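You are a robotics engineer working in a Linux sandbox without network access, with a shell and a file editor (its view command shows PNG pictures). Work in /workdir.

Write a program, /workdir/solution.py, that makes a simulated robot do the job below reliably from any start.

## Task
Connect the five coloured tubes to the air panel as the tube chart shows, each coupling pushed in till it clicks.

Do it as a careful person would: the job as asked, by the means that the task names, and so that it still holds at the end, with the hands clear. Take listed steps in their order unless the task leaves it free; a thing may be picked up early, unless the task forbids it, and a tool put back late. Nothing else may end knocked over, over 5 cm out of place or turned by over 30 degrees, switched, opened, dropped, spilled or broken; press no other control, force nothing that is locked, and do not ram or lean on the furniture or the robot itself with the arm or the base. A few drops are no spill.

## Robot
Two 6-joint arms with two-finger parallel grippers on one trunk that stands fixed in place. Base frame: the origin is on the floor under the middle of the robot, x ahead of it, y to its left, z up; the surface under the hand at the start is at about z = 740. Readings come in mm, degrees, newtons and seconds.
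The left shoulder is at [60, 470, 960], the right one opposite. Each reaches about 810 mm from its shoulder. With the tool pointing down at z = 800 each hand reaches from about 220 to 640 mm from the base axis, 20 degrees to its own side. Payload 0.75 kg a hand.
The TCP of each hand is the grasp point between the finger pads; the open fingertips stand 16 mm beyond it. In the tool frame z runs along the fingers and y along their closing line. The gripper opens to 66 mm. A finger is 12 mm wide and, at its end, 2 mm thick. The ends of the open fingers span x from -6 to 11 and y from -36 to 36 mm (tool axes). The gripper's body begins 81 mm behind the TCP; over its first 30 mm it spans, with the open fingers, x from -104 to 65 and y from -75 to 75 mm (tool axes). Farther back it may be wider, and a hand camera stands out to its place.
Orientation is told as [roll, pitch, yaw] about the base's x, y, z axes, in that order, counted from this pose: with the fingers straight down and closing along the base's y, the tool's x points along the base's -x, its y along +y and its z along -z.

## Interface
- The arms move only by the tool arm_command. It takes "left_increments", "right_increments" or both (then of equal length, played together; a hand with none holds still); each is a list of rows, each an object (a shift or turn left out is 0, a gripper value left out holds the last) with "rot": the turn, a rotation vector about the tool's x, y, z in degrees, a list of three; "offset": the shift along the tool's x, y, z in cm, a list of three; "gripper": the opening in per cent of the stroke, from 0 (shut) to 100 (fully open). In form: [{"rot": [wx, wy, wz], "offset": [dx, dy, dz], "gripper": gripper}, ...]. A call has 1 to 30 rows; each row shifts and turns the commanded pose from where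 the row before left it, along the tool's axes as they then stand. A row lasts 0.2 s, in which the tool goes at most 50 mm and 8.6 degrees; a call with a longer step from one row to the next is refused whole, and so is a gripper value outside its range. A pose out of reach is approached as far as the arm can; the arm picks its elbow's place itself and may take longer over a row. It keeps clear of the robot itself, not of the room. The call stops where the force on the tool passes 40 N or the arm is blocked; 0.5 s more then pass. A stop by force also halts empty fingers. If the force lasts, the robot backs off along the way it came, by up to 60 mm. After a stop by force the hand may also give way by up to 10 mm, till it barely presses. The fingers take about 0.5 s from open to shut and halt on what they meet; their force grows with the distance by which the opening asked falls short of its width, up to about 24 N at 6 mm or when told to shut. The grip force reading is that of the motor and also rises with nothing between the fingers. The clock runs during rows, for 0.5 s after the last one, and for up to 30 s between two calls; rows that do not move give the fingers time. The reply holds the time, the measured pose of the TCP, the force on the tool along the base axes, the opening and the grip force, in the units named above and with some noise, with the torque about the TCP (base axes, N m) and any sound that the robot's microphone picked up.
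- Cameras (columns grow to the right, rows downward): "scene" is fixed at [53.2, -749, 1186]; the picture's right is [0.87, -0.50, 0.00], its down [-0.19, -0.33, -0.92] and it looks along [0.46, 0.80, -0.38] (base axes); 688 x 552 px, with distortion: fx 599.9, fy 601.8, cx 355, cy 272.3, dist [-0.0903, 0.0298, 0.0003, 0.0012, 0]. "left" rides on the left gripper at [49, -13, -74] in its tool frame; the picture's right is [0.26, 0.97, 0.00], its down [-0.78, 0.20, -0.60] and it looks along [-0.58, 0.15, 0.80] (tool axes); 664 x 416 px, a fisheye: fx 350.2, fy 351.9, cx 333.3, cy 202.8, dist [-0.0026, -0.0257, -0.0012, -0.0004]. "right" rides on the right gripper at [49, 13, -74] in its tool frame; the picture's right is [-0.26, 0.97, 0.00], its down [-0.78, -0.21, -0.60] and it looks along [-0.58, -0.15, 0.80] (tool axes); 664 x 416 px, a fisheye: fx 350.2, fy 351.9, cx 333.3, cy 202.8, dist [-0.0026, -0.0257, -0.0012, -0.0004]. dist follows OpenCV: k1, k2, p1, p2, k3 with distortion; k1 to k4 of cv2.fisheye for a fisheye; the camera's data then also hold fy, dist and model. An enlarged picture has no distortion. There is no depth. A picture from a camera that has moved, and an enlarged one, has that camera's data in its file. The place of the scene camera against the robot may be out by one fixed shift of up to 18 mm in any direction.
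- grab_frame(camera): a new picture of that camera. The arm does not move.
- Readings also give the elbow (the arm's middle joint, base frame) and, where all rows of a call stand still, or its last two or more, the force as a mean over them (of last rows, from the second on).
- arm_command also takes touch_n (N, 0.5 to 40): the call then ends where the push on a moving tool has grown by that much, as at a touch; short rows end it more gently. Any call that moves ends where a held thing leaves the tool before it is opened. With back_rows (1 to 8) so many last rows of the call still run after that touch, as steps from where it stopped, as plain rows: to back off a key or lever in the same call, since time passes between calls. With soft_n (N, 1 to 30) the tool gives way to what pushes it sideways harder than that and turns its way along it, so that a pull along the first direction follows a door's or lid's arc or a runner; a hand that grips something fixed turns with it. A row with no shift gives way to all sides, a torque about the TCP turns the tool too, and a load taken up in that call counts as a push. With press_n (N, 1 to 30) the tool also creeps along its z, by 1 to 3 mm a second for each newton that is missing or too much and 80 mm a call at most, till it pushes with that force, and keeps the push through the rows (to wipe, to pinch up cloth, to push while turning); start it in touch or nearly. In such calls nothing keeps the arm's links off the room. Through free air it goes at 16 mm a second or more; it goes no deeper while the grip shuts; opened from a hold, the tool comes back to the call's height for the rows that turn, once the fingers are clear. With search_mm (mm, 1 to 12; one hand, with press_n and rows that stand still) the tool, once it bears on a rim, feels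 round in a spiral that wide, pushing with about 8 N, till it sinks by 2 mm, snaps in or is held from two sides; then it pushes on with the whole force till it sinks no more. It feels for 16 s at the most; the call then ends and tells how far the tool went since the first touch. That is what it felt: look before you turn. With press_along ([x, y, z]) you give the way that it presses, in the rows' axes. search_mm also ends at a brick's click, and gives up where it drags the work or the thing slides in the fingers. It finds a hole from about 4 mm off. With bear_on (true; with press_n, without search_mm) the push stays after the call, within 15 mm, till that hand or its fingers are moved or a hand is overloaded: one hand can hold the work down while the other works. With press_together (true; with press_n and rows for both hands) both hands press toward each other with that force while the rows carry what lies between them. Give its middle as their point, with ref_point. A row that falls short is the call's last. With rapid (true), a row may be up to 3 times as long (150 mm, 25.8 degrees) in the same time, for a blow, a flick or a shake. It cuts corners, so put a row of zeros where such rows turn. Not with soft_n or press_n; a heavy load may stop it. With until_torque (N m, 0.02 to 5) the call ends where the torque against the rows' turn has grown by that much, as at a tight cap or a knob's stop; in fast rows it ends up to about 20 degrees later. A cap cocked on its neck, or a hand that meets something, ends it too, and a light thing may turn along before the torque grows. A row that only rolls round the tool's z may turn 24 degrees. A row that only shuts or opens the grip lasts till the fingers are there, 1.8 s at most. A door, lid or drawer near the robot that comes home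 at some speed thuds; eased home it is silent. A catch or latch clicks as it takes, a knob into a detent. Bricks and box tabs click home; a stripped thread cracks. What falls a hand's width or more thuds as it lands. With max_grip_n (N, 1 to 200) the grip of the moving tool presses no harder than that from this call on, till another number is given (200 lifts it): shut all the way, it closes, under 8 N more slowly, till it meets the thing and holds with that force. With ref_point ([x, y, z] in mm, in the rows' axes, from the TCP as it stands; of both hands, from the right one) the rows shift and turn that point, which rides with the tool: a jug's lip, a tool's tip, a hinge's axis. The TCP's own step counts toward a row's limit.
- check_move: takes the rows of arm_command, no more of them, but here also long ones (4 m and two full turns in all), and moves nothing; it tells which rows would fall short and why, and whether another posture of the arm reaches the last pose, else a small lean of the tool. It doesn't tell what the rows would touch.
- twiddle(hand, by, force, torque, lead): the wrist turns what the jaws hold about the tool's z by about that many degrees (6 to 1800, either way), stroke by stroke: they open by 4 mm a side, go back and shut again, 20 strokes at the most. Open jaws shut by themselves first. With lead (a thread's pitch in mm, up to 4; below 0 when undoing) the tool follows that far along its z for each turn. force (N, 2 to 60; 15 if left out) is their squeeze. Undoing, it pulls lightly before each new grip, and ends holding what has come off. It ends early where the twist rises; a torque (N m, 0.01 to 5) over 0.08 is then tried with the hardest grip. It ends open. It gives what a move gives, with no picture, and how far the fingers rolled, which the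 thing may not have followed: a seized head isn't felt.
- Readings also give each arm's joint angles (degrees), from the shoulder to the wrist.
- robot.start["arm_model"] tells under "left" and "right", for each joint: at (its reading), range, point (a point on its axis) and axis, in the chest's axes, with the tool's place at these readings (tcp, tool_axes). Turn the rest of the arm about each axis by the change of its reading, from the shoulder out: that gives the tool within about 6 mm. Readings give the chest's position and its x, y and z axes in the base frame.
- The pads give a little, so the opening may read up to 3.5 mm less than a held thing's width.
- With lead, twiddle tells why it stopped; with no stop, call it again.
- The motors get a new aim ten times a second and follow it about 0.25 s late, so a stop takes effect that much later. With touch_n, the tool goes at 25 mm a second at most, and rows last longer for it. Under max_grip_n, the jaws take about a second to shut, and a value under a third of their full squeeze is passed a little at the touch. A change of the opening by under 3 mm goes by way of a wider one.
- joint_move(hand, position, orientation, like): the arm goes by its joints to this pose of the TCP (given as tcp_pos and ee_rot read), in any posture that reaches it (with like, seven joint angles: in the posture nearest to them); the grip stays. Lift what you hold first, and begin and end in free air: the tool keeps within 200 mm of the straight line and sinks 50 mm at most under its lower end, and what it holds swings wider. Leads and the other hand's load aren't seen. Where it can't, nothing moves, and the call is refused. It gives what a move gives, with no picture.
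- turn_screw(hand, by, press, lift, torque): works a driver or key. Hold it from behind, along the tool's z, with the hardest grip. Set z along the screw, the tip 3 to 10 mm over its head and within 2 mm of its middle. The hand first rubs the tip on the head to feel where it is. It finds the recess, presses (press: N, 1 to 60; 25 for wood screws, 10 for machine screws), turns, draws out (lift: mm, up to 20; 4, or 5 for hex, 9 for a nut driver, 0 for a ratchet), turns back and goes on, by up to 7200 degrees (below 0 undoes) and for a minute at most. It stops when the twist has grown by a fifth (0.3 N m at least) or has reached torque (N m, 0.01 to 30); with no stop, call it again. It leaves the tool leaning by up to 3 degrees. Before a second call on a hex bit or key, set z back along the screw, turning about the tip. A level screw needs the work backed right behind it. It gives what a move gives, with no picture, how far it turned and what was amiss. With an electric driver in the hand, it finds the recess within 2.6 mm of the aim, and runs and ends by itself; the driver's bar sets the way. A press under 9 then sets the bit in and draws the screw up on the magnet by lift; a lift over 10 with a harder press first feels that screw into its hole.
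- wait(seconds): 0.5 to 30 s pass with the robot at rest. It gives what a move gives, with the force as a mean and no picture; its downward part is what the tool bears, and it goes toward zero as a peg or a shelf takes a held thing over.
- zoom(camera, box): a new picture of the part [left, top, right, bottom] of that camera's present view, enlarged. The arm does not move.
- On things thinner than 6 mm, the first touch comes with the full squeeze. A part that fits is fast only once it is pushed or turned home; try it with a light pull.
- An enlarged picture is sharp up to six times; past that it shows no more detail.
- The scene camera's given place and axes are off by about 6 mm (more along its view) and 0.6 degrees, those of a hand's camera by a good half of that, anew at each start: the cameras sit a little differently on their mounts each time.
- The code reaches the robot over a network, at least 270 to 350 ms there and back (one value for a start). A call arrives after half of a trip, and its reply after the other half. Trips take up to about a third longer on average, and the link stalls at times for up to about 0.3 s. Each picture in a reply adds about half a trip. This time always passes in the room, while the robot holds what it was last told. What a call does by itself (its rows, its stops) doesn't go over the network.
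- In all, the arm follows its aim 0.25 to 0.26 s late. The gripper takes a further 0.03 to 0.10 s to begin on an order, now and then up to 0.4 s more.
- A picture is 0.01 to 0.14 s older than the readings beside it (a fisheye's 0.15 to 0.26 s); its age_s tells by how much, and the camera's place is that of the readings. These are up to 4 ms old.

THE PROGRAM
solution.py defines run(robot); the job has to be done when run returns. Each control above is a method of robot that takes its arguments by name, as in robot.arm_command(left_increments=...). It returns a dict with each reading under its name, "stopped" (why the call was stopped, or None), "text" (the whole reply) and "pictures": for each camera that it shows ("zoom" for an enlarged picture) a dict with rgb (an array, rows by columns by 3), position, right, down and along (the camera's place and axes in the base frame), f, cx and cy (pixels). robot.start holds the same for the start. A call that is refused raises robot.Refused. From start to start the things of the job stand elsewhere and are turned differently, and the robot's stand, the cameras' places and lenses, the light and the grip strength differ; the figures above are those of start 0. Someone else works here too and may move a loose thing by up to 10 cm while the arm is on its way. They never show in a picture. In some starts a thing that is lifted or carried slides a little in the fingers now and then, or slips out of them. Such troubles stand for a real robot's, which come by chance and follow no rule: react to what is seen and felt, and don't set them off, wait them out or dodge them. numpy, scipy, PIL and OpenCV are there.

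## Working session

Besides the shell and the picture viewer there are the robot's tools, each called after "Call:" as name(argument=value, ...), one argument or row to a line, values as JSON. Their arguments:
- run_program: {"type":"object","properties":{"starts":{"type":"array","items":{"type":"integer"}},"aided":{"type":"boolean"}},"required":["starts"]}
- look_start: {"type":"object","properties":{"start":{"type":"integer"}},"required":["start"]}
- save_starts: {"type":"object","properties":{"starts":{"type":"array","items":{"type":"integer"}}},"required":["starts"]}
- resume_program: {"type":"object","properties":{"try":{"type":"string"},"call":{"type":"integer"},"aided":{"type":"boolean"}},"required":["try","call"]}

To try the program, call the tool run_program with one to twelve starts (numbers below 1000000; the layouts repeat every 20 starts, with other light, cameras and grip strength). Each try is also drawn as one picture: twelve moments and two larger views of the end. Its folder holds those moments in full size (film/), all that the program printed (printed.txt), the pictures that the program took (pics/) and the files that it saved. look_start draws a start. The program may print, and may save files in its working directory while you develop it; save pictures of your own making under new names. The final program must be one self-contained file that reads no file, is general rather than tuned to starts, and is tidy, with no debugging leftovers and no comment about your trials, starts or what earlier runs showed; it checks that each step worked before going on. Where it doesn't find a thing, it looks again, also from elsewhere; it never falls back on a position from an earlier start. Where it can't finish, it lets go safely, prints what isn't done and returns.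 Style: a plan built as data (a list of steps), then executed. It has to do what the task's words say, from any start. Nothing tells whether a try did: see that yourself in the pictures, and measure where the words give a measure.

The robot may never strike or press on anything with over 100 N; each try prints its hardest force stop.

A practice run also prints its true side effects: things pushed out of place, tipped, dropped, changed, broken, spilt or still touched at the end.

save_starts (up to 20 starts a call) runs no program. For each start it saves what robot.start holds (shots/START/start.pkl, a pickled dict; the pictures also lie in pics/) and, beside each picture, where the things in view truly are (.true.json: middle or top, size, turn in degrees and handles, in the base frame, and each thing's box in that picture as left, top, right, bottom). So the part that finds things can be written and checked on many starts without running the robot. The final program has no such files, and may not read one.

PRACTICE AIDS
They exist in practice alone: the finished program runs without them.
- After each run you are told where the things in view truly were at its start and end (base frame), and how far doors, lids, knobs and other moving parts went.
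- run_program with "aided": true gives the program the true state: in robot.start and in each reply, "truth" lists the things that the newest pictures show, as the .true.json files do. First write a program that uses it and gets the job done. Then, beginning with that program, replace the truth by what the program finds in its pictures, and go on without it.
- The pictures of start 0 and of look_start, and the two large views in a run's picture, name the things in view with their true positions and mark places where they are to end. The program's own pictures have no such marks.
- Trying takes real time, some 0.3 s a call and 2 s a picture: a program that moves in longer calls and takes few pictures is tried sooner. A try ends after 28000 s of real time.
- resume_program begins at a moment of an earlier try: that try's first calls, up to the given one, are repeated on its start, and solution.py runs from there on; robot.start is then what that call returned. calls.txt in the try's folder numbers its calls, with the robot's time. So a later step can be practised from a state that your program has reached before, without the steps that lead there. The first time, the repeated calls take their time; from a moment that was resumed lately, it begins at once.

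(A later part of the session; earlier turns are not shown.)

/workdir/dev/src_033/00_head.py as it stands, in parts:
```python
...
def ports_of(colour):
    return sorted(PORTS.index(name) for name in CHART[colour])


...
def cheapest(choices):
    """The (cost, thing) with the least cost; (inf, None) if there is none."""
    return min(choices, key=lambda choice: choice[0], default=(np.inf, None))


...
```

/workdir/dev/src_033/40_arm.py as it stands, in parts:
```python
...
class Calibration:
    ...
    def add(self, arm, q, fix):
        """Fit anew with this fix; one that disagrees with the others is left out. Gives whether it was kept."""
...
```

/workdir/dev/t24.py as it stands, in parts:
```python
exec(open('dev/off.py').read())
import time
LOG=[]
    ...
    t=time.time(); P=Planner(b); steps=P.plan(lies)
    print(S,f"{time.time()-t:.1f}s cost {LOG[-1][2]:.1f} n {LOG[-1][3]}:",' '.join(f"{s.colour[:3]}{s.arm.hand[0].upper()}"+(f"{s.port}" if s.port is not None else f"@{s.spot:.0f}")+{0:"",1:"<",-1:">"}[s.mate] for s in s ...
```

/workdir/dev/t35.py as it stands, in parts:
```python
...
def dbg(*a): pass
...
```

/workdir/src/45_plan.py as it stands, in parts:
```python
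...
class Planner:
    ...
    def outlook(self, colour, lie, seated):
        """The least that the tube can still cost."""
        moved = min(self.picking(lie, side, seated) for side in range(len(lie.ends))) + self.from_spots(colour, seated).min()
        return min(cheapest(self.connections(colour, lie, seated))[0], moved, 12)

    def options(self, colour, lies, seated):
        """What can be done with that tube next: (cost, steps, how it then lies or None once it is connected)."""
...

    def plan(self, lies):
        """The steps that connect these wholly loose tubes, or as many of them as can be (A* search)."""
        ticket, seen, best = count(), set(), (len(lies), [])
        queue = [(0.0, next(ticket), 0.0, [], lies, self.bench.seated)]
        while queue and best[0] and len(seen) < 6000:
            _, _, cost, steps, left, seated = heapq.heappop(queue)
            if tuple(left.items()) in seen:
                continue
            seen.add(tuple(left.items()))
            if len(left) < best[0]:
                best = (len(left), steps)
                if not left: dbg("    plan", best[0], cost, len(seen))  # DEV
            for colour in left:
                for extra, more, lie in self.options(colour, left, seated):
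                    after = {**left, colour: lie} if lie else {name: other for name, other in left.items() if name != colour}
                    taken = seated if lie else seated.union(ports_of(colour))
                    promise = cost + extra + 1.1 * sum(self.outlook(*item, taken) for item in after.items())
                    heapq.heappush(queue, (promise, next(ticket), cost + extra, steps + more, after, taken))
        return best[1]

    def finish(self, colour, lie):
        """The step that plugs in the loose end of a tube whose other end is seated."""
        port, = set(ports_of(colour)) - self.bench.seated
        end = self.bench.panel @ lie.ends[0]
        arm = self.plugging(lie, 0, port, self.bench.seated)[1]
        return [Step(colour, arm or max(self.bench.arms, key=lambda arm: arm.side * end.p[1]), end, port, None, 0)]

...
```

```bash
cd /workdir && cat src/50_job.py | sed -n '271,520p'
```

```text
            arm.go(Pose(tool.at([22, 0, -68 - rise]), tool.R))
            second = arm.look(end.place, 120)
            frame, share = triangulate(first, second, colour, end)
            score = min(match(picture, colour, frame) for picture in (first, second))
            note("examine", second, colour=colour, frame=tuple(frame), end=tuple(end), panel=tuple(self.bench.panel))  # DEV
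            dbg("  examined", self.bench.panel.local(frame.p), "err", *dbg_err(self, colour, frame), "share", share, "score", score)  # DEV
            if share > 0.4 and score > 0.45:
                return along(frame.p, frame.R[:, 0]), (first, second)
        self.troubles.append(("sight", step.end.p))
        raise Setback("the coupling is not where it seemed to be")

    def close_on(self, arm, tool, narrowest, widest):
        """Go down to the pose and shut the fingers; they must then hold something of that width."""
        down = tool.R[:, 2]
        arm.go(tool.shifted(-48 * down), opening=NARROW)
        arm.go(tool.shifted(-19 * down), step=10)
        arm.go(tool, step=6)
        short = (tool.p - arm.pose.p) @ down
        dbg("  down", tool.local(arm.pose.p), arm.force)  # DEV
        push = -arm.force @ down
        if short > 1.5 or push > 9:
            arm.nudge(np.r_[-max(short - 1, 0.4 * (push - 7)) * down, 0, 0, 0])
            dbg("  eased", tool.local(arm.pose.p), arm.force)  # DEV
        arm.grip(0)
        dbg("  width", arm.width, "squeeze", arm.squeeze)  # DEV
        if not narrowest < arm.width < widest:
            raise Setback("the fingers did not close on the right thing")

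    def pick(self, step):
        """Grip the step's coupling by its body. Gives its pose in the fingers."""
        frame, pictures = self.examine(step)
        own = [(frame.at(X * s), 10 if abs(s + 1) < 14 else 6) for s in np.arange(-46, 12, 2.0)]
        views = [(picture, clutter(picture, step.colour, own)) for picture in pictures]
        grasps = [(cost, crowding(views, tool, NARROW), tool) for cost, tool in self.grasps(step, frame, (0, -4, 3))]
        crowd, tool = min(grasps, key=lambda grasp: grasp[0] + grasp[1] / 100)[1:]
        dbg("  crowd", crowd, "of", round(min(g[1] for g in grasps)), round(max(g[1] for g in grasps)))  # DEV
        failed = self.trouble("grasp", step.end.p)
        self.troubles.append(("grasp", step.end.p))
        if crowd > 400 * (1 + failed):
            raise Setback("another tube is in the fingers' way")
        self.close_on(step.arm, tool, 12.5, 17.5)
        self.troubles.pop()
        self.crossed = {pair for pair in self.crossed if step.colour not in pair}
        self.holding, pose = step, step.arm.pose
        return in_fingers(pose.local(frame.p), frame.R[:, 0] @ pose.R)

    def carry(self, step, target):
        """Bring the hand to the target. A tube with both ends loose is lifted clear of all the others."""
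        arm, panel = step.arm, self.bench.panel
        arm.back_off(45)
        if step.mate:
            x, y, _ = panel.local(arm.pose.p)
            arm.go(Pose(panel.at([np.clip(x, -110, -60), y, 0]), arm.pose.R).at_height(HANGING_Z))
            beside = target.shifted(step.mate * (0 if step.port is None else LEAD) * self.bench.left)
            arm.go(beside.at_height(HANGING_Z), beside.at_height(STANDING_Z), target, step=15)
        else:
            arm.over(target, TETHERED_Z if np.linalg.norm(target.p - arm.pose.p) < 130 else CLEAR_Z)
        if arm.width < 12:
            raise Setback("the coupling slipped out of the fingers")
        self.last_seen[step.colour] = float(panel.local(target.p)[1] + step.mate * (U_WIDTH / 2 if step.port is None else LANDING))

    def release(self, arm):
        self.holding = None
        arm.grip(NARROW + 2)
        arm.back_off(55)

    def let_go(self):
        """Lay down whatever is held, and lift the hands off the table."""
        for _, arm in product(range(2), self.arms):
            try:
                if self.holding and self.holding.arm is arm:
                    x, y, z = self.bench.panel.local(arm.pose.p)
                    self.last_seen[self.holding.colour] = float(y + self.holding.mate * U_WIDTH / 2)
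                    for height in (z, 24) if arm.width > 2 else ():
                        arm.go(Pose(self.bench.panel.at([min(x, -80), y, height]), arm.pose.R), step=12)
                if arm.width < NARROW + 5 or arm.pose.p[2] < TETHERED_Z - 15:
                    self.release(arm)
                    arm.grip(STROKE)
            except Setback:
                self.holding = None

    def lay_aside(self, step):
        arm, held = step.arm, self.pick(step)
        self.laid_aside[step.colour].append(step)
        spot = self.bench.panel @ along([Planner.SPOT_X, step.spot - step.mate * U_WIDTH / 2, BODY_RADIUS + 2], X)
        target = self.bench.hold(arm, spot, held, self.bench.seated)[1] @ held.inverse()
        if target.R[0, 0] > 0:
            target = (spot @ Pose(np.zeros(3), turn(Z * math.pi))) @ held.inverse()
        self.carry(step, target.shifted(12 * Z))
        arm.go(target, step=6)
        self.release(arm)

    def tug(self, step):
        """Draw a hemmed-in coupling out by its tube. The fingers stay outside the arches."""
        colour, arm, end = step[:3]
        self.troubles.append(("tug", end.p))
        arm.over(Pose(end.at(-90 * X) - 20 * X, DOWN).at_height(900), CLEAR_Z, STROKE)
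        picture = arm.look()
        path = trace_tube(picture, colour, end)
        views = [(picture, clutter(picture, colour, [(point, 6.5) for point in path]))]
        on_tube = np.nan_to_num(sample(picture.colours[colour], picture.project(path)))
        choices = []
        for k in range(6, len(path) - 2, 2):
            pulling, way = self.planner.pull(colour, arm, end.p, path[k], 5 * k)
            if on_tube[k - 1:k + 2].min() > 0.5 and pulling < np.inf:
                cost, tool = cheapest(self.bench.loose_grasps(arm, along(path[k], unit(path[k - 2] - path[k + 2])), self.bench.seated))
                choices.append((cost + pulling + crowding(views, tool, NARROW) / 150 + abs(k - 10) / 8, (tool, way)))
        cost, choice = cheapest(choices)
        note("tug", picture, colour=colour, path=path, tool=choice and tuple(choice[0]), way=choice and choice[1])  # DEV
        dbg("TUG", cost, choice and (self.bench.panel.local(choice[0].p), choice[1]))  # DEV
        if cost == np.inf:
            raise Setback("the tube offers no hold")
        tool, way = choice
        arm.over(tool.shifted(-60 * tool.R[:, 2]), TETHERED_Z)
        self.close_on(arm, tool.shifted(-Z), 1.5, 9)
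        arm.go(*(tool.shifted(by) for by in (12 * Z, 12 * Z + way, 6 * Z + way)), step=12)
        self.release(arm)

    # ------------------------------------------------ plugging in

    def plug(self, step):
        """Take the coupling to its port and push it in till it clicks."""
        held = self.pick(step)
        seat = self.bench.hold(step.arm, self.bench.at_port(step.port), held, self.bench.seated)[1]
        self.carry(step, seat.shifted(-STANDOFF * self.bench.inward) @ held.inverse())
        plugging = self.insert(step, held, seat)
        self.plugged(step, plugging)
        if not plugging.clicked:
            self.secure(step.port, None, doubtful=True)

    def insert(self, step, held, seat):
        for side, up in ((0, 0), (0, 0), (0, 1.3), (0, -1.3), (1.3, 0), (-1.3, 0)):
            held, seat = self.line_up(step, held, seat)
            plugging = Plugging(step.arm, held, seat.shifted(self.bench.panel.R @ [0, side, up]))
            if plugging.push(plugging.approach()):
                return plugging
        raise Setback(f"the coupling would not go into {PORTS[step.port]}")

    def plugged(self, step, plugging):
        self.bench.seated |= {step.port}
        self.release(step.arm)
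        print(f"{step.colour} tube: {'clicked into' if plugging.clicked else 'holds without a click in'} {PORTS[step.port]}")

    def line_up(self, step, held, seat):
        """Hold the coupling before its port and measure both in one picture. Gives held and the seat anew."""
        arm, bench, mouth = step.arm, self.bench, self.bench.panel.at(port_place(step.port))
        for _ in range(3):
            arm.go(seat.shifted(-(SEATED + 22) * bench.inward) @ held.inverse(), step=10)
            picture = arm.look((arm.pose @ held).at(X * 8), 90)
            before, (held, share) = held, find_held(picture, step.colour, held)
            note("held", picture, colour=step.colour, held=tuple(before), new=tuple(held), panel=tuple(bench.panel), port=step.port)  # DEV
            dbg("  held", held.p, "moved", held.p - before.p, math.degrees(before.angle_to(held)), "err", *dbg_err(self, step.colour, picture.tool @ held), "share", share)  # DEV
            if share < 0.4:
                raise Setback("the coupling is not seen in the fingers")
            fix = fix_on_panel(picture, bench.panel, mouth, 1.5, 0.3)
            shift = mouth - fix.pivot if fix and fix.rings >= 12 else np.zeros(3)
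            cost, seat = bench.hold(arm, bench.at_port(step.port), held, bench.seated)
            dbg("  port", shift, fix and fix[3:], "cost", cost)  # DEV
            if cost == np.inf:
                raise Setback("the coupling has slid too far in the fingers")
            seat = seat.shifted(shift)
            if arm.pose.angle_to(seat @ held.inverse()) < 0.1 and np.linalg.norm(held.p - before.p) < 5:
                break
        return held, seat

    # ------------------------------------------------ the end

    def gaps(self, ports, lean):
        """How far the couplings stand out of these neighbouring ports; None for one that is not seen."""
        panel = self.bench.panel
        mouth = panel.at(np.mean([port_place(port) for port in ports], axis=0))
        arm, R = self.nearer_arm(mouth[1]), panel.R @ tool_axes(lean)
        arm.over(Pose(mouth - 12 * self.bench.inward + 75 * R @ unit(arm.mount.p), R), TETHERED_Z + 20, STROKE)
        picture, gaps = arm.look(mouth, 150), {}
        fix = fix_on_panel(picture, panel, mouth, 2, 0.5)
        picture.pose = fix.pose if fix else picture.pose
        for port in ports:
            colour, home = colour_of(port), self.bench.at_port(port)
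            guess = max((home.shifted(-out * self.bench.inward) for out in range(13)), key=lambda pose: match(picture, colour, pose))
            pose, share = refine_coupling([picture], colour, guess, guess, (3, 0.7, 0.2, 0.03, 0.05))
            gaps[port] = -home.local(pose.p)[0] if share > 0.3 and match(picture, colour, pose) > 0.4 else None
            dbg("GAP", port, colour, -home.local(pose.p)[0], "share", share, "match", match(picture, colour, pose), "fix", fix and (mouth - fix.pivot, fix[3:]), "err", *dbg_err(self, colour, pose))  # DEV
        note("gaps", picture, ports=ports, gaps=gaps, panel=tuple(panel))  # DEV
        return gaps

    def inspect(self):
        """Look at every coupling in its port."""
        if self.inspected:
            return
        self.inspected, side = True, next((arm.side for arm in self.arms if not arm.parked), 1)
        for first in range(0, len(PORTS), 2)[::side]:
            for port, gap in self.gaps([first, first + 1], 0).items():
                if port in self.bench.seated:
                    self.secure(port, gap)

    def secure(self, port, gap, doubtful=False):
        """A coupling that stands out of its port, or is doubtful, is gripped anew and pushed home; an empty port is open again."""
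        for lean in (10, -8):
            if gap is None or gap > 1.5:
                gap = self.gaps([port], lean)[port]
        if doubtful or gap is None or gap > 1.5:
            self.bench.seated -= {port}
            self.last_seen[colour_of(port)] = port_place(port)[1]
            print(f"{colour_of(port)} tube: may be loose in {PORTS[port]}")
            if gap is not None:
                self.reseat(port, gap)

    def reseat(self, port, gap):
        bench = self.bench
        _, (arm, lean) = cheapest((cost, (arm, lean)) for arm in self.arms for lean, cost in bench.plugging(arm, port, bench.seated).items())
        held = bench.nominal(lean)
        seat = bench.hold(arm, bench.at_port(port), held, bench.seated)[1]
        step, plugging = Step(colour_of(port), arm, seat, port, None, 0), Plugging(arm, held, seat)
        self.inspected = False
        try:
            tool = plugging.tool_at(SEATED - gap)
            self.use(arm).over(tool.shifted(-60 * tool.R[:, 2]), TETHERED_Z + 20)
            self.close_on(arm, tool, 12.5, 17.5)
            self.holding = step
            self.plugged(step, plugging if plugging.push(plugging.resistance) else self.insert(step, held, seat))
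        except Setback as setback:
            print(f"{step.colour} tube: {setback}")
            self.let_go()

    def withdraw(self):
        self.let_go()
        for arm in self.arms:
            arm.park()
        for arm in self.arms:
            arm.go(Pose(np.array([320.0, arm.side * 220, HANGING_Z]), DOWN))


def run(robot):
    robot = Recorder(robot)  # DEV
    job = Job(robot)
    plan = [(job.find_panel,), (job.calibrate, "left"), (job.calibrate, "right"), (job.survey,)]
    for patience in (14, 18, 22, 26):
        plan += [(job.connect_tubes, patience), (job.inspect,)]
    plan += [(job.withdraw,)]
    try:
        for step, *arguments in plan:
            step(*arguments)
    except Exception as trouble:
        print(f"Giving up: {trouble}")
        dbg("GIVING UP", traceback.format_exc())  # DEV
        job.let_go()
    finally:  # DEV
        finish(job)  # DEV
    missing = [f"{colour} tube to {PORTS[port]}" for colour in CHART for port in job.open_ports(colour)]
    print("Not done: " + ", ".join(missing) if missing else "All five tubes are connected.")
```

```bash
cd /workdir && cat src/00_head.py && cat dev/t35.py dev/t36.py
```

```text
"""Connect the five coloured tubes to the air panel as its tube chart shows.

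The panel is found in the pictures and then serves as a calibration target for both arms and
their cameras. Each coupling is found on the table, gripped by its body, measured in the
fingers, lined up with its port and pushed in till it clicks. Lengths are in mm.
"""
import heapq
import math
from collections import Counter, namedtuple
from functools import cache, cached_property
from itertools import count, permutations, product

import cv2
import numpy as np
from scipy.spatial.transform import Rotation

# The panel's modules with their ports, from left to right, and the tube chart.
MODULES = [("DRYER", "IN", "OUT"), ("AIR", "OUT"), ("FILTER", "IN", "OUT"),
           ("MIXER", "IN", "OUT"), ("METER", "IN", "OUT"), ("COUNTER", "IN")]
CHART = {"blue": ("AIR OUT", "DRYER IN"),
         "yellow": ("DRYER OUT", "FILTER IN"),
         "green": ("FILTER OUT", "METER IN"),
         "red": ("METER OUT", "MIXER IN"),
         "black": ("MIXER OUT", "COUNTER IN")}
PORTS = [f"{name} {way}" for name, *ways in MODULES for way in ways]

# The panel's own frame: origin on the table under the middle of its front, x into it, y left.
TABLE_Z = 740.0
PORT_PITCH, PORT_HEIGHT, RING_OUTER, RING_INNER = 55.0, 40.0, 10.4, 5.45
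PANEL_HEIGHT, PANEL_DEPTH, PANEL_HALF = 68.2, 100.0, 296.0
BORDERS = PORT_PITCH * (len(PORTS) / 2 - np.cumsum([0] + [len(m) - 1 for m in MODULES]))
FRAME_GAP, FRAME_HEIGHTS, FRAME_ON_TOP, NAME_STRIP = 2.3, (19.4, 63.6), 4.0, (25.0, 47.2)

# A coupling along its axis, from its middle toward its nose: (from, radius, to, radius, coloured).
TIP, SHOULDER, BODY_RADIUS = 24.5, 11.5, 7.9
PROFILE = [(-60.0, 3.0, -24.5, 3.0, True), (-24.5, 4.1, -16.5, 4.75, False),
           (-16.5, 5.85, -13.3, BODY_RADIUS, True), (-13.3, BODY_RADIUS, 11.0, BODY_RADIUS, True),
           (11.0, BODY_RADIUS, SHOULDER, 7.4, True), (SHOULDER, 4.0, TIP, 4.0, False)]
SEATED, STANDOFF = 12.5, 55.0
# A tube's length between its couplings, and the width of the U that it springs into when laid down.
TUBE_LENGTH, U_WIDTH = 300.0, 104.0
# Bound for a port, a hanging tube touches down this far to its free end's side and is drawn open to that width.
LEAD, LANDING = 50.0, 135.0
# The hue and chroma of the coloured tubes.
TINTS = {"red": (2.0, 0.58), "yellow": (49.0, 0.62), "green": (132.0, 0.42), "blue": (219.0, 0.6)}

# A finger in the tool's axes, from its tip back: (z, front x, back x, inner y, outer y beside the opening).
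FINGER = np.array([(16, -0.5, 9.5, 0, 1.5), (-32, -21, 22, 4.5, 21), (-46, -27, 28, 5.5, 21), (-60, -27, 28, 6, 21)])
PAD = np.array([4.3, 0.0, 8.0])
STROKE, NARROW = 66.0, 26.0
SIDES = {"left": 1, "right": -1}
# Heights of the hand: to carry a tethered end, to pass over the panel, and with a whole tube
# hanging from it, where its free end stands on the table and where it clears everything.
TETHERED_Z, CLEAR_Z, STANDING_Z, HANGING_Z = 815.0, 880.0, 975.0, 1070.0
X, Y, Z = np.eye(3)
DOWN = np.diag([-1.0, 1.0, -1.0])


class Setback(Exception):
    """A step did not work out; it may be tried anew."""


# ---------------------------------------------------------------- geometry

def unit(v):
    return v / (np.linalg.norm(v, axis=-1, keepdims=True) + 1e-12)


def turn(vector):
    return cv2.Rodrigues(np.asarray(vector, float))[0]


def turn_of(matrix):
    return Rotation.from_matrix(matrix).as_rotvec()


def level(angle):
    return np.array([math.cos(angle), math.sin(angle), 0.0])


def heading(axis):
    return math.atan2(axis[1], axis[0])


class Pose(namedtuple("Pose", "p R")):
    """A place and three axes (the columns of R)."""

    def __matmul__(self, other):
        return Pose(self.at(other.p), self.R @ other.R)

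    def at(self, local):
        return self.p + np.asarray(local, float) @ self.R.T

    def local(self, points):
        return (np.asarray(points, float) - self.p) @ self.R

    def inverse(self):
        return Pose(-self.p @ self.R, self.R.T)

    def shifted(self, by):
        return Pose(self.p + by, self.R)

    def at_height(self, z):
        return Pose(np.r_[self.p[:2], z], self.R)

    def moved(self, twist, pivot):
        R = turn(twist[3:])
        return Pose(pivot + R @ (self.p - pivot) + twist[:3], R @ self.R)

    def angle_to(self, other):
        return float(np.linalg.norm(turn_of(other.R @ self.R.T)))

    def toward(self, other, share):
        return Pose(self.p + share * (other.p - self.p), turn(share * turn_of(other.R @ self.R.T)) @ self.R)


def along(place, axis):
    """The pose whose x runs along the axis and whose y is level."""
    left = unit(np.cross(Z, axis))
    return Pose(np.asarray(place, float), np.array([axis, left, np.cross(axis, left)]).T)


def tool_axes(lean, roll=0.0):
    """The hand over a level x axis: leaning back, then rolled about that axis (degrees)."""
    return turn(X * math.radians(roll)) @ turn(-Y * math.radians(lean)) @ DOWN


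def ports_of(colour):
    return sorted(PORTS.index(name) for name in CHART[colour])


def colour_of(port):
    return next(colour for colour in CHART if port in ports_of(colour))


def port_place(port):
    return np.array([0.0, ((len(PORTS) - 1) / 2 - port) * PORT_PITCH, PORT_HEIGHT])


def cheapest(choices):
    """The (cost, thing) with the least cost; (inf, None) if there is none."""
    return min(choices, key=lambda choice: choice[0], default=(np.inf, None))


def lattice(*ranges):
    """All combinations of the values, one to a row."""
    return np.stack(np.meshgrid(*ranges, indexing="ij"), -1).reshape(-1, len(ranges)).astype(float)


def finger_at(z):
    return [np.interp(-z, -FINGER[:, 0], column) for column in FINGER.T[1:]]


def intrusion(points, opening):
    """How deep points (tool axes) lie within the hand's outline; below 0 they are clear of it."""
    x, y, z = points.T
    front, back, _, outer = finger_at(z)
    front, back = np.where(z < -82, -112, front), np.where(z < -60, 62, back)
    half = np.where(z < -60, 75, opening / 2 + outer)
    return np.min([x - front, back - x, half - np.abs(y), FINGER[0, 0] - z], axis=0)


def fit(misses, x, sigma, weight=1.0, softs=(8, 4, 2, 2)):
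    """Robust least squares with a prior of that spread about zero; gives x, its information, the misses."""
    prior = np.diag(1 / np.asarray(sigma, float) ** 2)
    for soft in softs:
        r = misses(x)
        J = np.array([(misses(x + d) - r) / d.max() for d in np.diag(sigma) / 100]).T
        w = weight / (1 + (r / soft) ** 2)
        information = J.T @ (J * w[:, None]) + prior
        x = x - np.linalg.solve(information, J.T @ (w * r) + prior @ x)
    return x, information, misses(x)

import glob,sys,pickle,time
SRC,first,last=sys.argv[1],int(sys.argv[2]),int(sys.argv[3])
for _f in sorted(glob.glob(f'/workdir/{SRC}/[0-4]*.py')): exec(open(_f).read())
def dbg(*a): pass
class R: pass
L=pickle.load(open('dev/layouts.pkl','rb'))
HOME={'blue':(140,50),'yellow':(-135,45),'green':(305,45),'red':(-300,55),'black':(-10,50)}
def show(s): return f"{s.colour[:3]}{s.arm.hand[0].upper()}"+(f"{s.port}" if s.port is not None else f"@{s.spot:.0f}")+{0:"",1:"<",-1:">"}[s.mate]
def end(x,y,h): return along([x,y,BODY_RADIUS],level(math.radians(h)))
for seed in range(first,last):
    g=np.random.default_rng(seed); S=seed%20
    r=R(); r.start=pickle.load(open(f'shots/{S}/start.pkl','rb'))
    arms=[Arm(r,h) for h in SIDES]
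    panel=Pose(np.array([g.choice([500,550,550]),g.choice([-150,-100,-100,-50,-50,0,50]),740.]),np.eye(3)); b=Bench(arms,panel)
    b.room={1:540-panel.p[1],-1:670+panel.p[1]}; P=Planner(b); ends={}; on={c:[] for c in CHART}
    for c,(m,s) in HOME.items():
        mid=np.array([g.uniform(-170,-45),g.normal(m,s),0]); h=g.uniform(-35,35); left=level(math.radians(h+90))
        w,t=(13,-24) if g.random()<0.06 else (40,0)
        ends[c]=[end(*(mid+k*w*left)[:2],h+k*t) for k in (1,-1)]
    for a,c in permutations(CHART,2):
        if a not in on[c] and min(Lie(ends[a]).distance(p) for p in Lie(ends[c]).points)<4 and g.random()<0.7: on[a].append(c)
    been={c:[] for c in CHART}; log=[]; worst=0; bad=0
    while ends and len(log)<25:
        lies={c:Lie(e,(0,0),on[c],*([been[c]] if 'been_at' in Lie.__init__.__code__.co_varnames else [])) for c,e in ends.items()}
        t=time.time(); steps=P.plan(lies); worst=max(worst,time.time()-t)
        if not steps: log.append('STUCK'); break
        s=steps[0]; log.append(show(s))
        on={c:[] if c==s.colour else [k for k in v if k!=s.colour] for c,v in on.items()}
        if s.port is None:
            y=s.spot-s.mate*U_WIDTH/2; been[s.colour].append(s.spot)
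            ends[s.colour]=[end(g.normal(-94,2),g.normal(y,2),g.normal(0,2)),end(g.normal(-97,8),y+s.mate*g.normal(104,10),s.mate*g.normal(11,5))][::-s.mate]
        else:
            free=P.landing(s.port,s.mate); side=int(s.mate>0)
            flags='h'*int(P.hemmed(free,0,b.seated)>0.3)+'c'*int(P.covered(lies[s.colour],side,b.seated)>0.5)+'o'*int(any(o.span[0]-15<free.ends[0].p[1]<o.span[1]+15 for c,o in lies.items() if c!=s.colour))
            log[-1]+=f"({flags})" if flags else ''
            b.seated|=set(ports_of(s.colour)); del ends[s.colour]
    print(seed,len(log),max(map(len,been.values())),f"{worst:.0f}s",' '.join(log),flush=True)
import sys,collections,numpy as np,re
for f in sys.argv[1:]:
    R=[l.split() for l in open(f) if l[0].isdigit()]
    print(f,len(R),'moves',np.mean([int(r[1]) for r in R]).round(2),sorted(collections.Counter(int(r[1]) for r in R).items()),'max asides',sorted(collections.Counter(int(r[2]) for r in R).items()),'worst',max(int(r[3][:-1]) for r in R),
      'flags',collections.Counter(''.join(re.findall(r'\((\w+)\)',' '.join(sum(R,[]))))),'stuck',sum('STUCK' in r for r in R))
```

```bash
cd /workdir && nproc && for w in 1.1 1.3 1.5; do mkdir -p /tmp/w$w && cp src/*.py /tmp/w$w/ && sed -i "s/extra + 1.1 \* sum/extra + $w * sum/" /tmp/w$w/45_plan.py; done; cat dev/off.py | head -20
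```

```text
2
import glob,sys,pickle
sys.path.insert(0,'/workdir/dev'); from sheet import sheet
for _f in sorted(glob.glob('/workdir/src/[0-4]*.py')): exec(open(_f).read())
np.set_printoptions(precision=1,suppress=True,linewidth=220)
def notes(run): return pickle.load(open(f'/workdir/runs/{run}/notes.pkl','rb'))
def load(n):
    d=dict(n['data']); d['rgb']=cv2.imdecode(d['rgb'],1); p=Picture(d); p.raw=d['rgb']; p.pose=Pose(*n['pose'])
    p.hidden=np.unpackbits(n['hidden'])[:p.hidden.size].reshape(p.hidden.shape).astype(bool)
    if n.get('tool'): p.tool=Pose(*n['tool'])
    return p
def bgr(p,gain=1.0): return np.clip(p.raw[...,::-1]*gain,0,255).astype(np.uint8).copy()
def draw(im,p,pose,col=(0,255,0)):
    for uv in p.project(pose.at(outline(pose.local(p.pose.p))[0])): cv2.circle(im,tuple(uv.round().astype(int)),1,col,-1)
def true_of(n,colour):
    out=[]
    for t in n['truth'] or []:
        if t['name']==colour+' coupling':
            a,b=np.radians(t['yaw']+90),np.radians(t['tilt']); out.append((np.array(t['centre']),np.array([np.cos(a)*np.sin(b),np.sin(a)*np.sin(b),np.cos(b)])))
    return out
```

```bash
cd /workdir && sed -i 's/extra + 1.1 \* sum/extra + (1.1 + len(seen) \/ 4000) * sum/' src/45_plan.py && grep -n "promise =" src/45_plan.py && time python3 dev/t24.py
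```

```text
256:                    promise = cost + extra + (1.1 + len(seen) / 4000) * sum(self.outlook(*item, taken) for item in after.items())
0 3.1s cost 10.1 n 426: bluL0> bluL2 yelL1> yelL3 blaR@-520< greL@-20> greR7< greR4 redR8> redR5 blaR9> blaR6
1 6.9s cost 11.9 n 3482: bluL@320< greL@100< greR@-520< yelR@100< yelL1> yelL3 bluL2< bluL0 redR@-380< blaR6> blaR9 greR7< greR4 redR8> redR5
2 2.9s cost 10.8 n 531: blaR@-520< bluL0> bluL2 yelR@0> yelL1> yelL3 greL@-20> greR7< greR4 blaR6> blaR9 redR8> redR5
3 2.9s cost 10.0 n 176: bluL0> bluL2 blaR@-520> yelR@20> yelL1> yelL3 greL@-20> greR7< greR4 blaR6> blaR9 redR8> redR5
4 3.9s cost 9.4 n 755: bluL0> bluL2 yelL1> yelL3 redR@-380> blaR@-240< greL4> greR7 blaR6> blaR9 redR8> redR5
5 4.4s cost 9.7 n 455: yelR@-520< blaR6> blaR9 greR7< greR4 bluL@400< redR5< redR8 yelR3< yelL1 bluL2< bluL0
6 13.3s cost 9.7 n 455: redR@-380< blaL@-120> bluL0> bluL2 yelL1> yelL3 blaR9< blaR6
7 15.1s cost 9.7 n 455: blaR@-520< bluL0> bluL2 yelR@20> yelL1> yelR3 redR@-40> blaR6> blaR9
8 8.0s cost 11.2 n 2024: redR@-520> bluL0> bluL2 blaR@-300> yelR@20> yelL1> yelL3 greL@-20> greR4> greR7 blaR6> blaR9 redR8> redR5
9 3.2s cost 10.5 n 234: bluL0> bluL2 blaR@-520> yelR@20> yelL1> yelL3 greL@-20> greR7< greR4 blaR6> blaR9 redR8> redR5
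10 5.1s cost 11.3 n 663: bluL0> bluL2 blaR@-520< yelR@20> yelL1> yelL3 greL@-20> greR4> greR7 redR8> redR5 blaR9> blaR6
11 3.5s cost 9.5 n 566: bluL0> bluL2 blaR@-520< yelL1> yelL3 greL4> greR7 redR8> redR5 blaR9> blaR6
12 3.3s cost 8.9 n 126: bluL0> bluL2 blaR@-520< yelR@-60> yelL1> yelL3 greL4> greR7 blaR6> blaR9 redR8> redR5
13 5.1s cost 10.3 n 217: blaR@-520< bluL0> bluL2 yelR@-20> yelL1> yelL3 greL@-40> greR7< greR4 blaR6> blaR9 redR8> redR5
14 3.6s cost 9.5 n 193: bluL0> bluL2 blaR@-520< yelR@-40< yelL1> yelL3 greL4> greR7 blaR6> blaR9 redR8> redR5
15 6.0s cost 10.7 n 1007: bluL0> bluL2 yelR@20< yelL1> yelL3 blaR@-520< greL4> greR7 redR8> redR5 blaR9> blaR6
16 5.8s cost 10.5 n 1366: blaR@-520< yelR@-40< bluL0> bluL2 yelL1> yelL3 greL4> greR7 redR8> redR5 blaR9> blaR6
17 6.6s cost 11.8 n 1233: bluL0> bluL2 blaR@-520< yelR@20> yelL1> yelL3 greL@-20> greR4> greR7 redR8> redR5 blaR9> blaR6
18 8.3s cost 11.0 n 2051: yelR@-520< blaR6> blaR9 greL@60> greR7< greR4 redR5< redR8 bluR@-380< yelR3< yelL1 bluR2< bluL0
19 5.1s cost 10.2 n 877: bluL2< bluL0 blaR@-520< yelR@-60> yelL1> yelL3 greL4> greR7 redR8> redR5 blaR9> blaR6
real	2m4.554s
user	2m3.672s
sys	0m0.411s
```

```bash
cd /workdir && sed -i 's/extra + (1.1 + len(seen) \/ 4000) \* sum/extra + WEIGHT * sum/' src/45_plan.py && sed -i 's/^import time$/import time,os\nWEIGHT=float(os.environ.get("W",1.1))/' dev/t24.py && (W=1.3 python3 dev/t24.py > /tmp/a13.txt & W=1.5 python3 dev/t24.py > /tmp/a15.txt; wait) && cat /tmp/a13.txt /tmp/a15.txt
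```

```text
0 3.5s cost 10.1 n 233: bluL0> bluL2 yelL1> yelL3 blaR@-520< greL@-20> greR7< greR4 redR8> redR5 blaR9> blaR6
1 5.2s cost 11.9 n 1304: bluL@320< greL@100< greR@-520< yelR@100< yelL1> yelL3 bluL2< bluL0 redR@-380< blaR6> blaR9 greR7< greR4 redR8> redR5
2 3.2s cost 11.0 n 252: blaR@-520< yelR@-40> bluL0> bluL2 yelL1> yelL3 greL@-20> greR7< greR4 blaR6> blaR9 redR8> redR5
3 2.7s cost 10.0 n 55: bluL0> bluL2 blaR@-520> yelR@20> yelL1> yelL3 greL@-20> greR7< greR4 blaR6> blaR9 redR8> redR5
4 3.7s cost 9.4 n 339: bluL0> bluL2 yelL1> yelL3 redR@-380> blaR@-240< greL4> greR7 blaR6> blaR9 redR8> redR5
5 4.3s cost 10.2 n 218: yelR@-520< blaR6> blaR9 greR7< greR4 bluL@300< redR5< redR8 yelR3< yelL1 bluL2< bluL0
6 7.5s cost 11.9 n 2892: blaL@40< blaR@-340< bluL0> bluL2 yelL1> yelL3 redR@-520> greL4> greR7 blaR6> blaR9 redR8> redR5
7 9.7s cost 12.2 n 3645: yelR@-520< redR@-380< blaR6> blaR9 greL@60> greR7< greR4 redR5< redR8 bluL@400< yelR3< yelL1 bluL0< bluL2
8 4.7s cost 11.6 n 598: yelR@-520< blaR9< blaR6 greL@40> greR7< greR4 redR@-360> redR8> redR5 bluL@400< yelR3< yelL1 bluL2< bluL0
9 2.9s cost 10.5 n 101: bluL0> bluL2 blaR@-520> yelR@20> yelL1> yelL3 greL@-20> greR7< greR4 blaR6> blaR9 redR8> redR5
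10 4.2s cost 11.4 n 288: blaR@-520< yelR@0> bluL0> bluL2 yelL1> yelL3 greL@-20> greR4> greR7 redR8> redR5 blaR9> blaR6
11 2.9s cost 9.5 n 187: bluL0> bluL2 blaR@-520< yelL1> yelL3 greL4> greR7 redR8> redR5 blaR9> blaR6
12 2.7s cost 8.9 n 67: bluL0> bluL2 blaR@-520< yelR@-60> yelL1> yelL3 greL4> greR7 blaR6> blaR9 redR8> redR5
13 3.9s cost 10.3 n 123: blaR@-520< bluL0> bluL2 yelR@-20> yelL1> yelL3 greL@-40> greR7< greR4 blaR6> blaR9 redR8> redR5
14 2.7s cost 9.5 n 83: bluL0> bluL2 blaR@-520< yelR@-40< yelL1> yelL3 greL4> greR7 blaR6> blaR9 redR8> redR5
15 3.7s cost 10.7 n 507: bluL0> bluL2 yelR@20< yelL1> yelL3 blaR@-520< greL4> greR7 redR8> redR5 blaR9> blaR6
16 4.7s cost 10.5 n 551: blaR@-520< yelR@-40< bluL0> bluL2 yelL1> yelL3 greL4> greR7 redR8> redR5 blaR9> blaR6
17 3.9s cost 11.7 n 680: redR@-520< blaR@-280> yelR@20> bluL0> bluL2 yelL1> yelL3 greL@-20> greR4> greR7 blaR6> blaR9 redR8> redR5
18 4.7s cost 11.0 n 463: yelR@-520< blaR6> blaR9 greL@60> greR7< greR4 redR5< redR8 bluR@-380< yelR3< yelL1 bluR2< bluL0
19 3.9s cost 10.2 n 406: bluL2< bluL0 blaR@-520< yelR@-60> yelL1> yelL3 greL4> greR7 redR8> redR5 blaR9> blaR6
0 3.0s cost 10.1 n 116: bluL0> bluL2 yelL1> yelL3 blaR@-520< greL@-20> greR7< greR4 redR8> redR5 blaR9> blaR6
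1 3.9s cost 11.9 n 557: bluL@320< greL@100< greR@-520< yelR@100< yelL1> yelL3 bluL2< bluL0 redR@-380< blaR6> blaR9 greR7< greR4 redR8> redR5
2 2.8s cost 11.0 n 66: blaR@-520< yelR@-40> bluL0> bluL2 yelL1> yelL3 greL@-20> greR7< greR4 blaR6> blaR9 redR8> redR5
3 2.7s cost 10.0 n 40: bluL0> bluL2 blaR@-520> yelR@20> yelL1> yelL3 greL@-20> greR7< greR4 blaR6> blaR9 redR8> redR5
4 3.6s cost 9.8 n 195: bluL0> bluL2 yelL1> yelL3 blaR@-520< greL4> greR7 redR8> redR5 blaR9> blaR6
5 3.8s cost 11.2 n 182: yelR@-520< blaR6> blaR9 greR7< greR4 bluL@240> redR5< redR8 bluL@300< yelR3< yelL1 bluL2< bluL0
6 6.3s cost 12.0 n 2062: greL@440> bluL2< bluL0 blaL@20< blaR@-340< yelL1> yelL3 redR@-520> greL4> greR7 blaR6> blaR9 redR8> redR5
7 5.2s cost 12.2 n 901: yelR@-520< redR@-380< blaR6> blaR9 greL@60> greR7< greR4 redR5< redR8 bluL@400< yelR3< yelL1 bluL0< bluL2
8 4.1s cost 11.2 n 271: redR@-520> bluL0> bluL2 blaR@-300> yelR@20> yelL1> yelL3 greL@-20> greR4> greR7 blaR6> blaR9 redR8> redR5
9 3.0s cost 11.2 n 172: bluL0> bluL2 redR@-520< blaR@-320> yelR@20> yelL1> yelL3 greL@-20> greR7< greR4 blaR6> blaR9 redR8> redR5
10 2.8s cost 11.3 n 69: bluL0> bluL2 blaR@-520< yelR@20> yelL1> yelL3 greL@-20> greR4> greR7 redR8> redR5 blaR9> blaR6
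11 3.2s cost 9.5 n 111: bluL0> bluL2 blaR@-520< yelL1> yelL3 greL4> greR7 redR8> redR5 blaR9> blaR6
12 2.8s cost 8.9 n 46: bluL0> bluL2 blaR@-520< yelR@-60> yelL1> yelL3 greL4> greR7 blaR6> blaR9 redR8> redR5
13 3.3s cost 10.3 n 107: blaR@-520< bluL0> bluL2 yelR@-20> yelL1> yelL3 greL@-40> greR7< greR4 blaR6> blaR9 redR8> redR5
14 3.1s cost 9.5 n 40: bluL0> bluL2 blaR@-520< yelR@-40< yelL1> yelL3 greL4> greR7 blaR6> blaR9 redR8> redR5
15 3.0s cost 10.7 n 173: bluL0> bluL2 yelR@20< yelL1> yelL3 blaR@-520< greL4> greR7 redR8> redR5 blaR9> blaR6
16 3.2s cost 10.5 n 228: bluL0> bluL2 blaR@-520< yelR@-40< yelL1> yelL3 greL4> greR7 redR8> redR5 blaR9> blaR6
17 3.0s cost 11.8 n 121: bluL0> bluL2 blaR@-520< yelR@20> yelL1> yelL3 greL@-20> greR4> greR7 redR8> redR5 blaR9> blaR6
18 4.0s cost 11.0 n 222: yelR@-520< blaR6> blaR9 greL@60> greR7< greR4 redR5< redR8 bluR@-380< yelR3< yelL1 bluR2< bluL0
19 3.4s cost 10.2 n 187: bluL2< bluL0 blaR@-520< yelR@-60> yelL1> yelL3 greL4> greR7 redR8> redR5 blaR9> blaR6
```

```bash
cd /workdir && python3 - <<'E'
p='src/45_plan.py'
s=open(p).read()
old=s[s.index("    def plan(self, lies):"):s.index("    def finish(self, colour, lie):")]
new='''    def search(self, lies, greed):
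        """A weighted A* search: (how many of the tubes stay loose, steps)."""
        ticket, seen, best = count(), set(), (len(lies), [])
        queue = [(0.0, next(ticket), 0.0, [], lies, self.bench.seated)]
        while queue and best[0] and len(seen) < 3000:
            _, _, cost, steps, left, seated = heapq.heappop(queue)
            if tuple(left.items()) in seen:
                continue
            seen.add(tuple(left.items()))
            if len(left) < best[0]:
                best = (len(left), steps)
                if not left: dbg("    plan", greed, cost, len(seen))  # DEV
            for colour in left:
                for extra, more, lie in self.options(colour, left, seated):
                    after = {**left, colour: lie} if lie else {name: other for name, other in left.items() if name != colour}
                    taken = seated if lie else seated.union(ports_of(colour))
                    promise = cost + extra + greed * sum(self.outlook(*item, taken) for item in after.items())
                    heapq.heappush(queue, (promise, next(ticket), cost + extra, steps + more, after, taken))
        return best

    def plan(self, lies):
        """The steps that connect these wholly loose tubes, or as many of them as can be."""
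        best = (len(lies), [])
        for greed in (1.2, 1.6, 3.0):
            best = cheapest([best, self.search(lies, greed)]) if best[0] else best
        return best[1]

'''
s=s.replace(old,new)
open(p,'w').write(s)
E
sed -i 's/cost {LOG\[-1\]\[2\]:.1f}/greed {LOG[-1][1]} cost {LOG[-1][2]:.1f}/' dev/t24.py
(python3 dev/t35.py src 0 40 > /tmp/s_a.txt & python3 dev/t35.py src 40 80 > /tmp/s_b.txt; wait); cat /tmp/s_a.txt /tmp/s_b.txt > /tmp/s_new.txt; python3 dev/t36.py /tmp/s_new.txt; sort -k2 -n -r /tmp/s_new.txt | head -12; grep '(' /tmp/s_new.txt | head -30
```

```text
/tmp/s_new.txt 80 moves 7.91 [(6, 10), (7, 10), (8, 40), (9, 17), (10, 3)] max asides [(1, 76), (2, 4)] worst 13 flags Counter({'o': 1, 'c': 1}) stuck 0
33 10 1 5s redR@-480< blaR@-280> yelR@20> bluL@440< yelL1> greL@-20> bluL2< greR7< blaR6> redR8>
28 10 2 13s yelR@-40> bluL@300< blaL@100< blaR@-360< bluL0> yelL1> redR@-520< greL4> blaR6> redR8>
24 10 2 6s bluL@420> greL@100> redR@-420< greR@-280< yelR@100< yelL1> bluL2< blaR9< greR7< redR8>
75 9 1 5s redR@-420< blaR@-280> yelR@20> greR@-140< bluL0> yelL1> greR4> blaR6> redR8>
71 9 1 4s redR@-420> blaR@-260< bluL0> yelR@20> yelL1> greL@-20> greR4> blaR6> redR8>
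70 9 1 8s bluL@480> yelR@160< redR@-420> blaR6> greL@20> greR7< redR8> yelL1< bluL2<
69 9 1 4s redR@-480< blaR@-240< yelR@-60> bluL0> yelL1> greL@-40> greR4> blaR6> redR8>
62 9 1 7s bluL@440< yelR@100< blaR@-480< greL@-40> yelL1> bluL2< greR7< redR8> blaR9>
61 9 1 6s blaR@-420< bluL0> redR@-420> yelR@20> yelL1> greL@-20> greR4> blaR6> redR8>
60 9 1 11s redR@-420< bluL2< blaR@-260> yelR@20> yelL1> greL@-20> greR4> blaR6> redR8>
58 9 1 4s bluL0> redR@-420< blaR@-240> yelR@20> yelL1> greL@-20> greR4> blaR6> redR8>
54 9 1 8s bluL2< redR@-420< blaR@-260> yelR@20> yelL1> greL@-20> greR4> blaR6> redR8>
57 7 1 3s yelR@-80> blaR6> greL@60< bluL2< yelL1>(o) greR7< redR8>
63 7 1 4s bluL0> blaR@-220> yelL1> greL@-20> greR7< blaR6>(c) redR8>
```

```bash
cd /workdir && ls runs | wc -l && ls runs | tail -25 && grep -h "tube: " runs/02[4-9]*/printed.txt runs/03*/printed.txt | grep -v "clicked into" | sed 's/^[a-z]* tube: //' | sort | uniq -c | sort -nr; grep -l "slipped\|slid too far\|not seen in the fingers" runs/*/printed.txt
```

```text
170
032_start167
032_start176
032_start196
032_start55656
032_start89319
033_start200000
033_start200041
033_start200082
033_start200123
033_start200164
033_start200205
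033_start200246
033_start200287
033_start200328
033_start200369
034_start200410
034_start200451
034_start200492
034_start200533
034_start200574
034_start200615
034_start200656
034_start200697
034_start200738
034_start200779
     14 the hand has no room at the coupling
     12 the coupling has slid too far in the fingers
     10 another tube is in the fingers' way
      9 the coupling is not where it seemed to be
      8 the tube offers no hold
      5 no loose end was found
      2 the fingers did not close on the right thing
      2 may be loose in COUNTER IN
      2 holds without a click in COUNTER IN
      1 may be loose in METER IN
      1 holds without a click in METER IN
runs/028_start120/printed.txt
runs/028_start341/printed.txt
runs/028_start89319/printed.txt
runs/032_start100536/printed.txt
```

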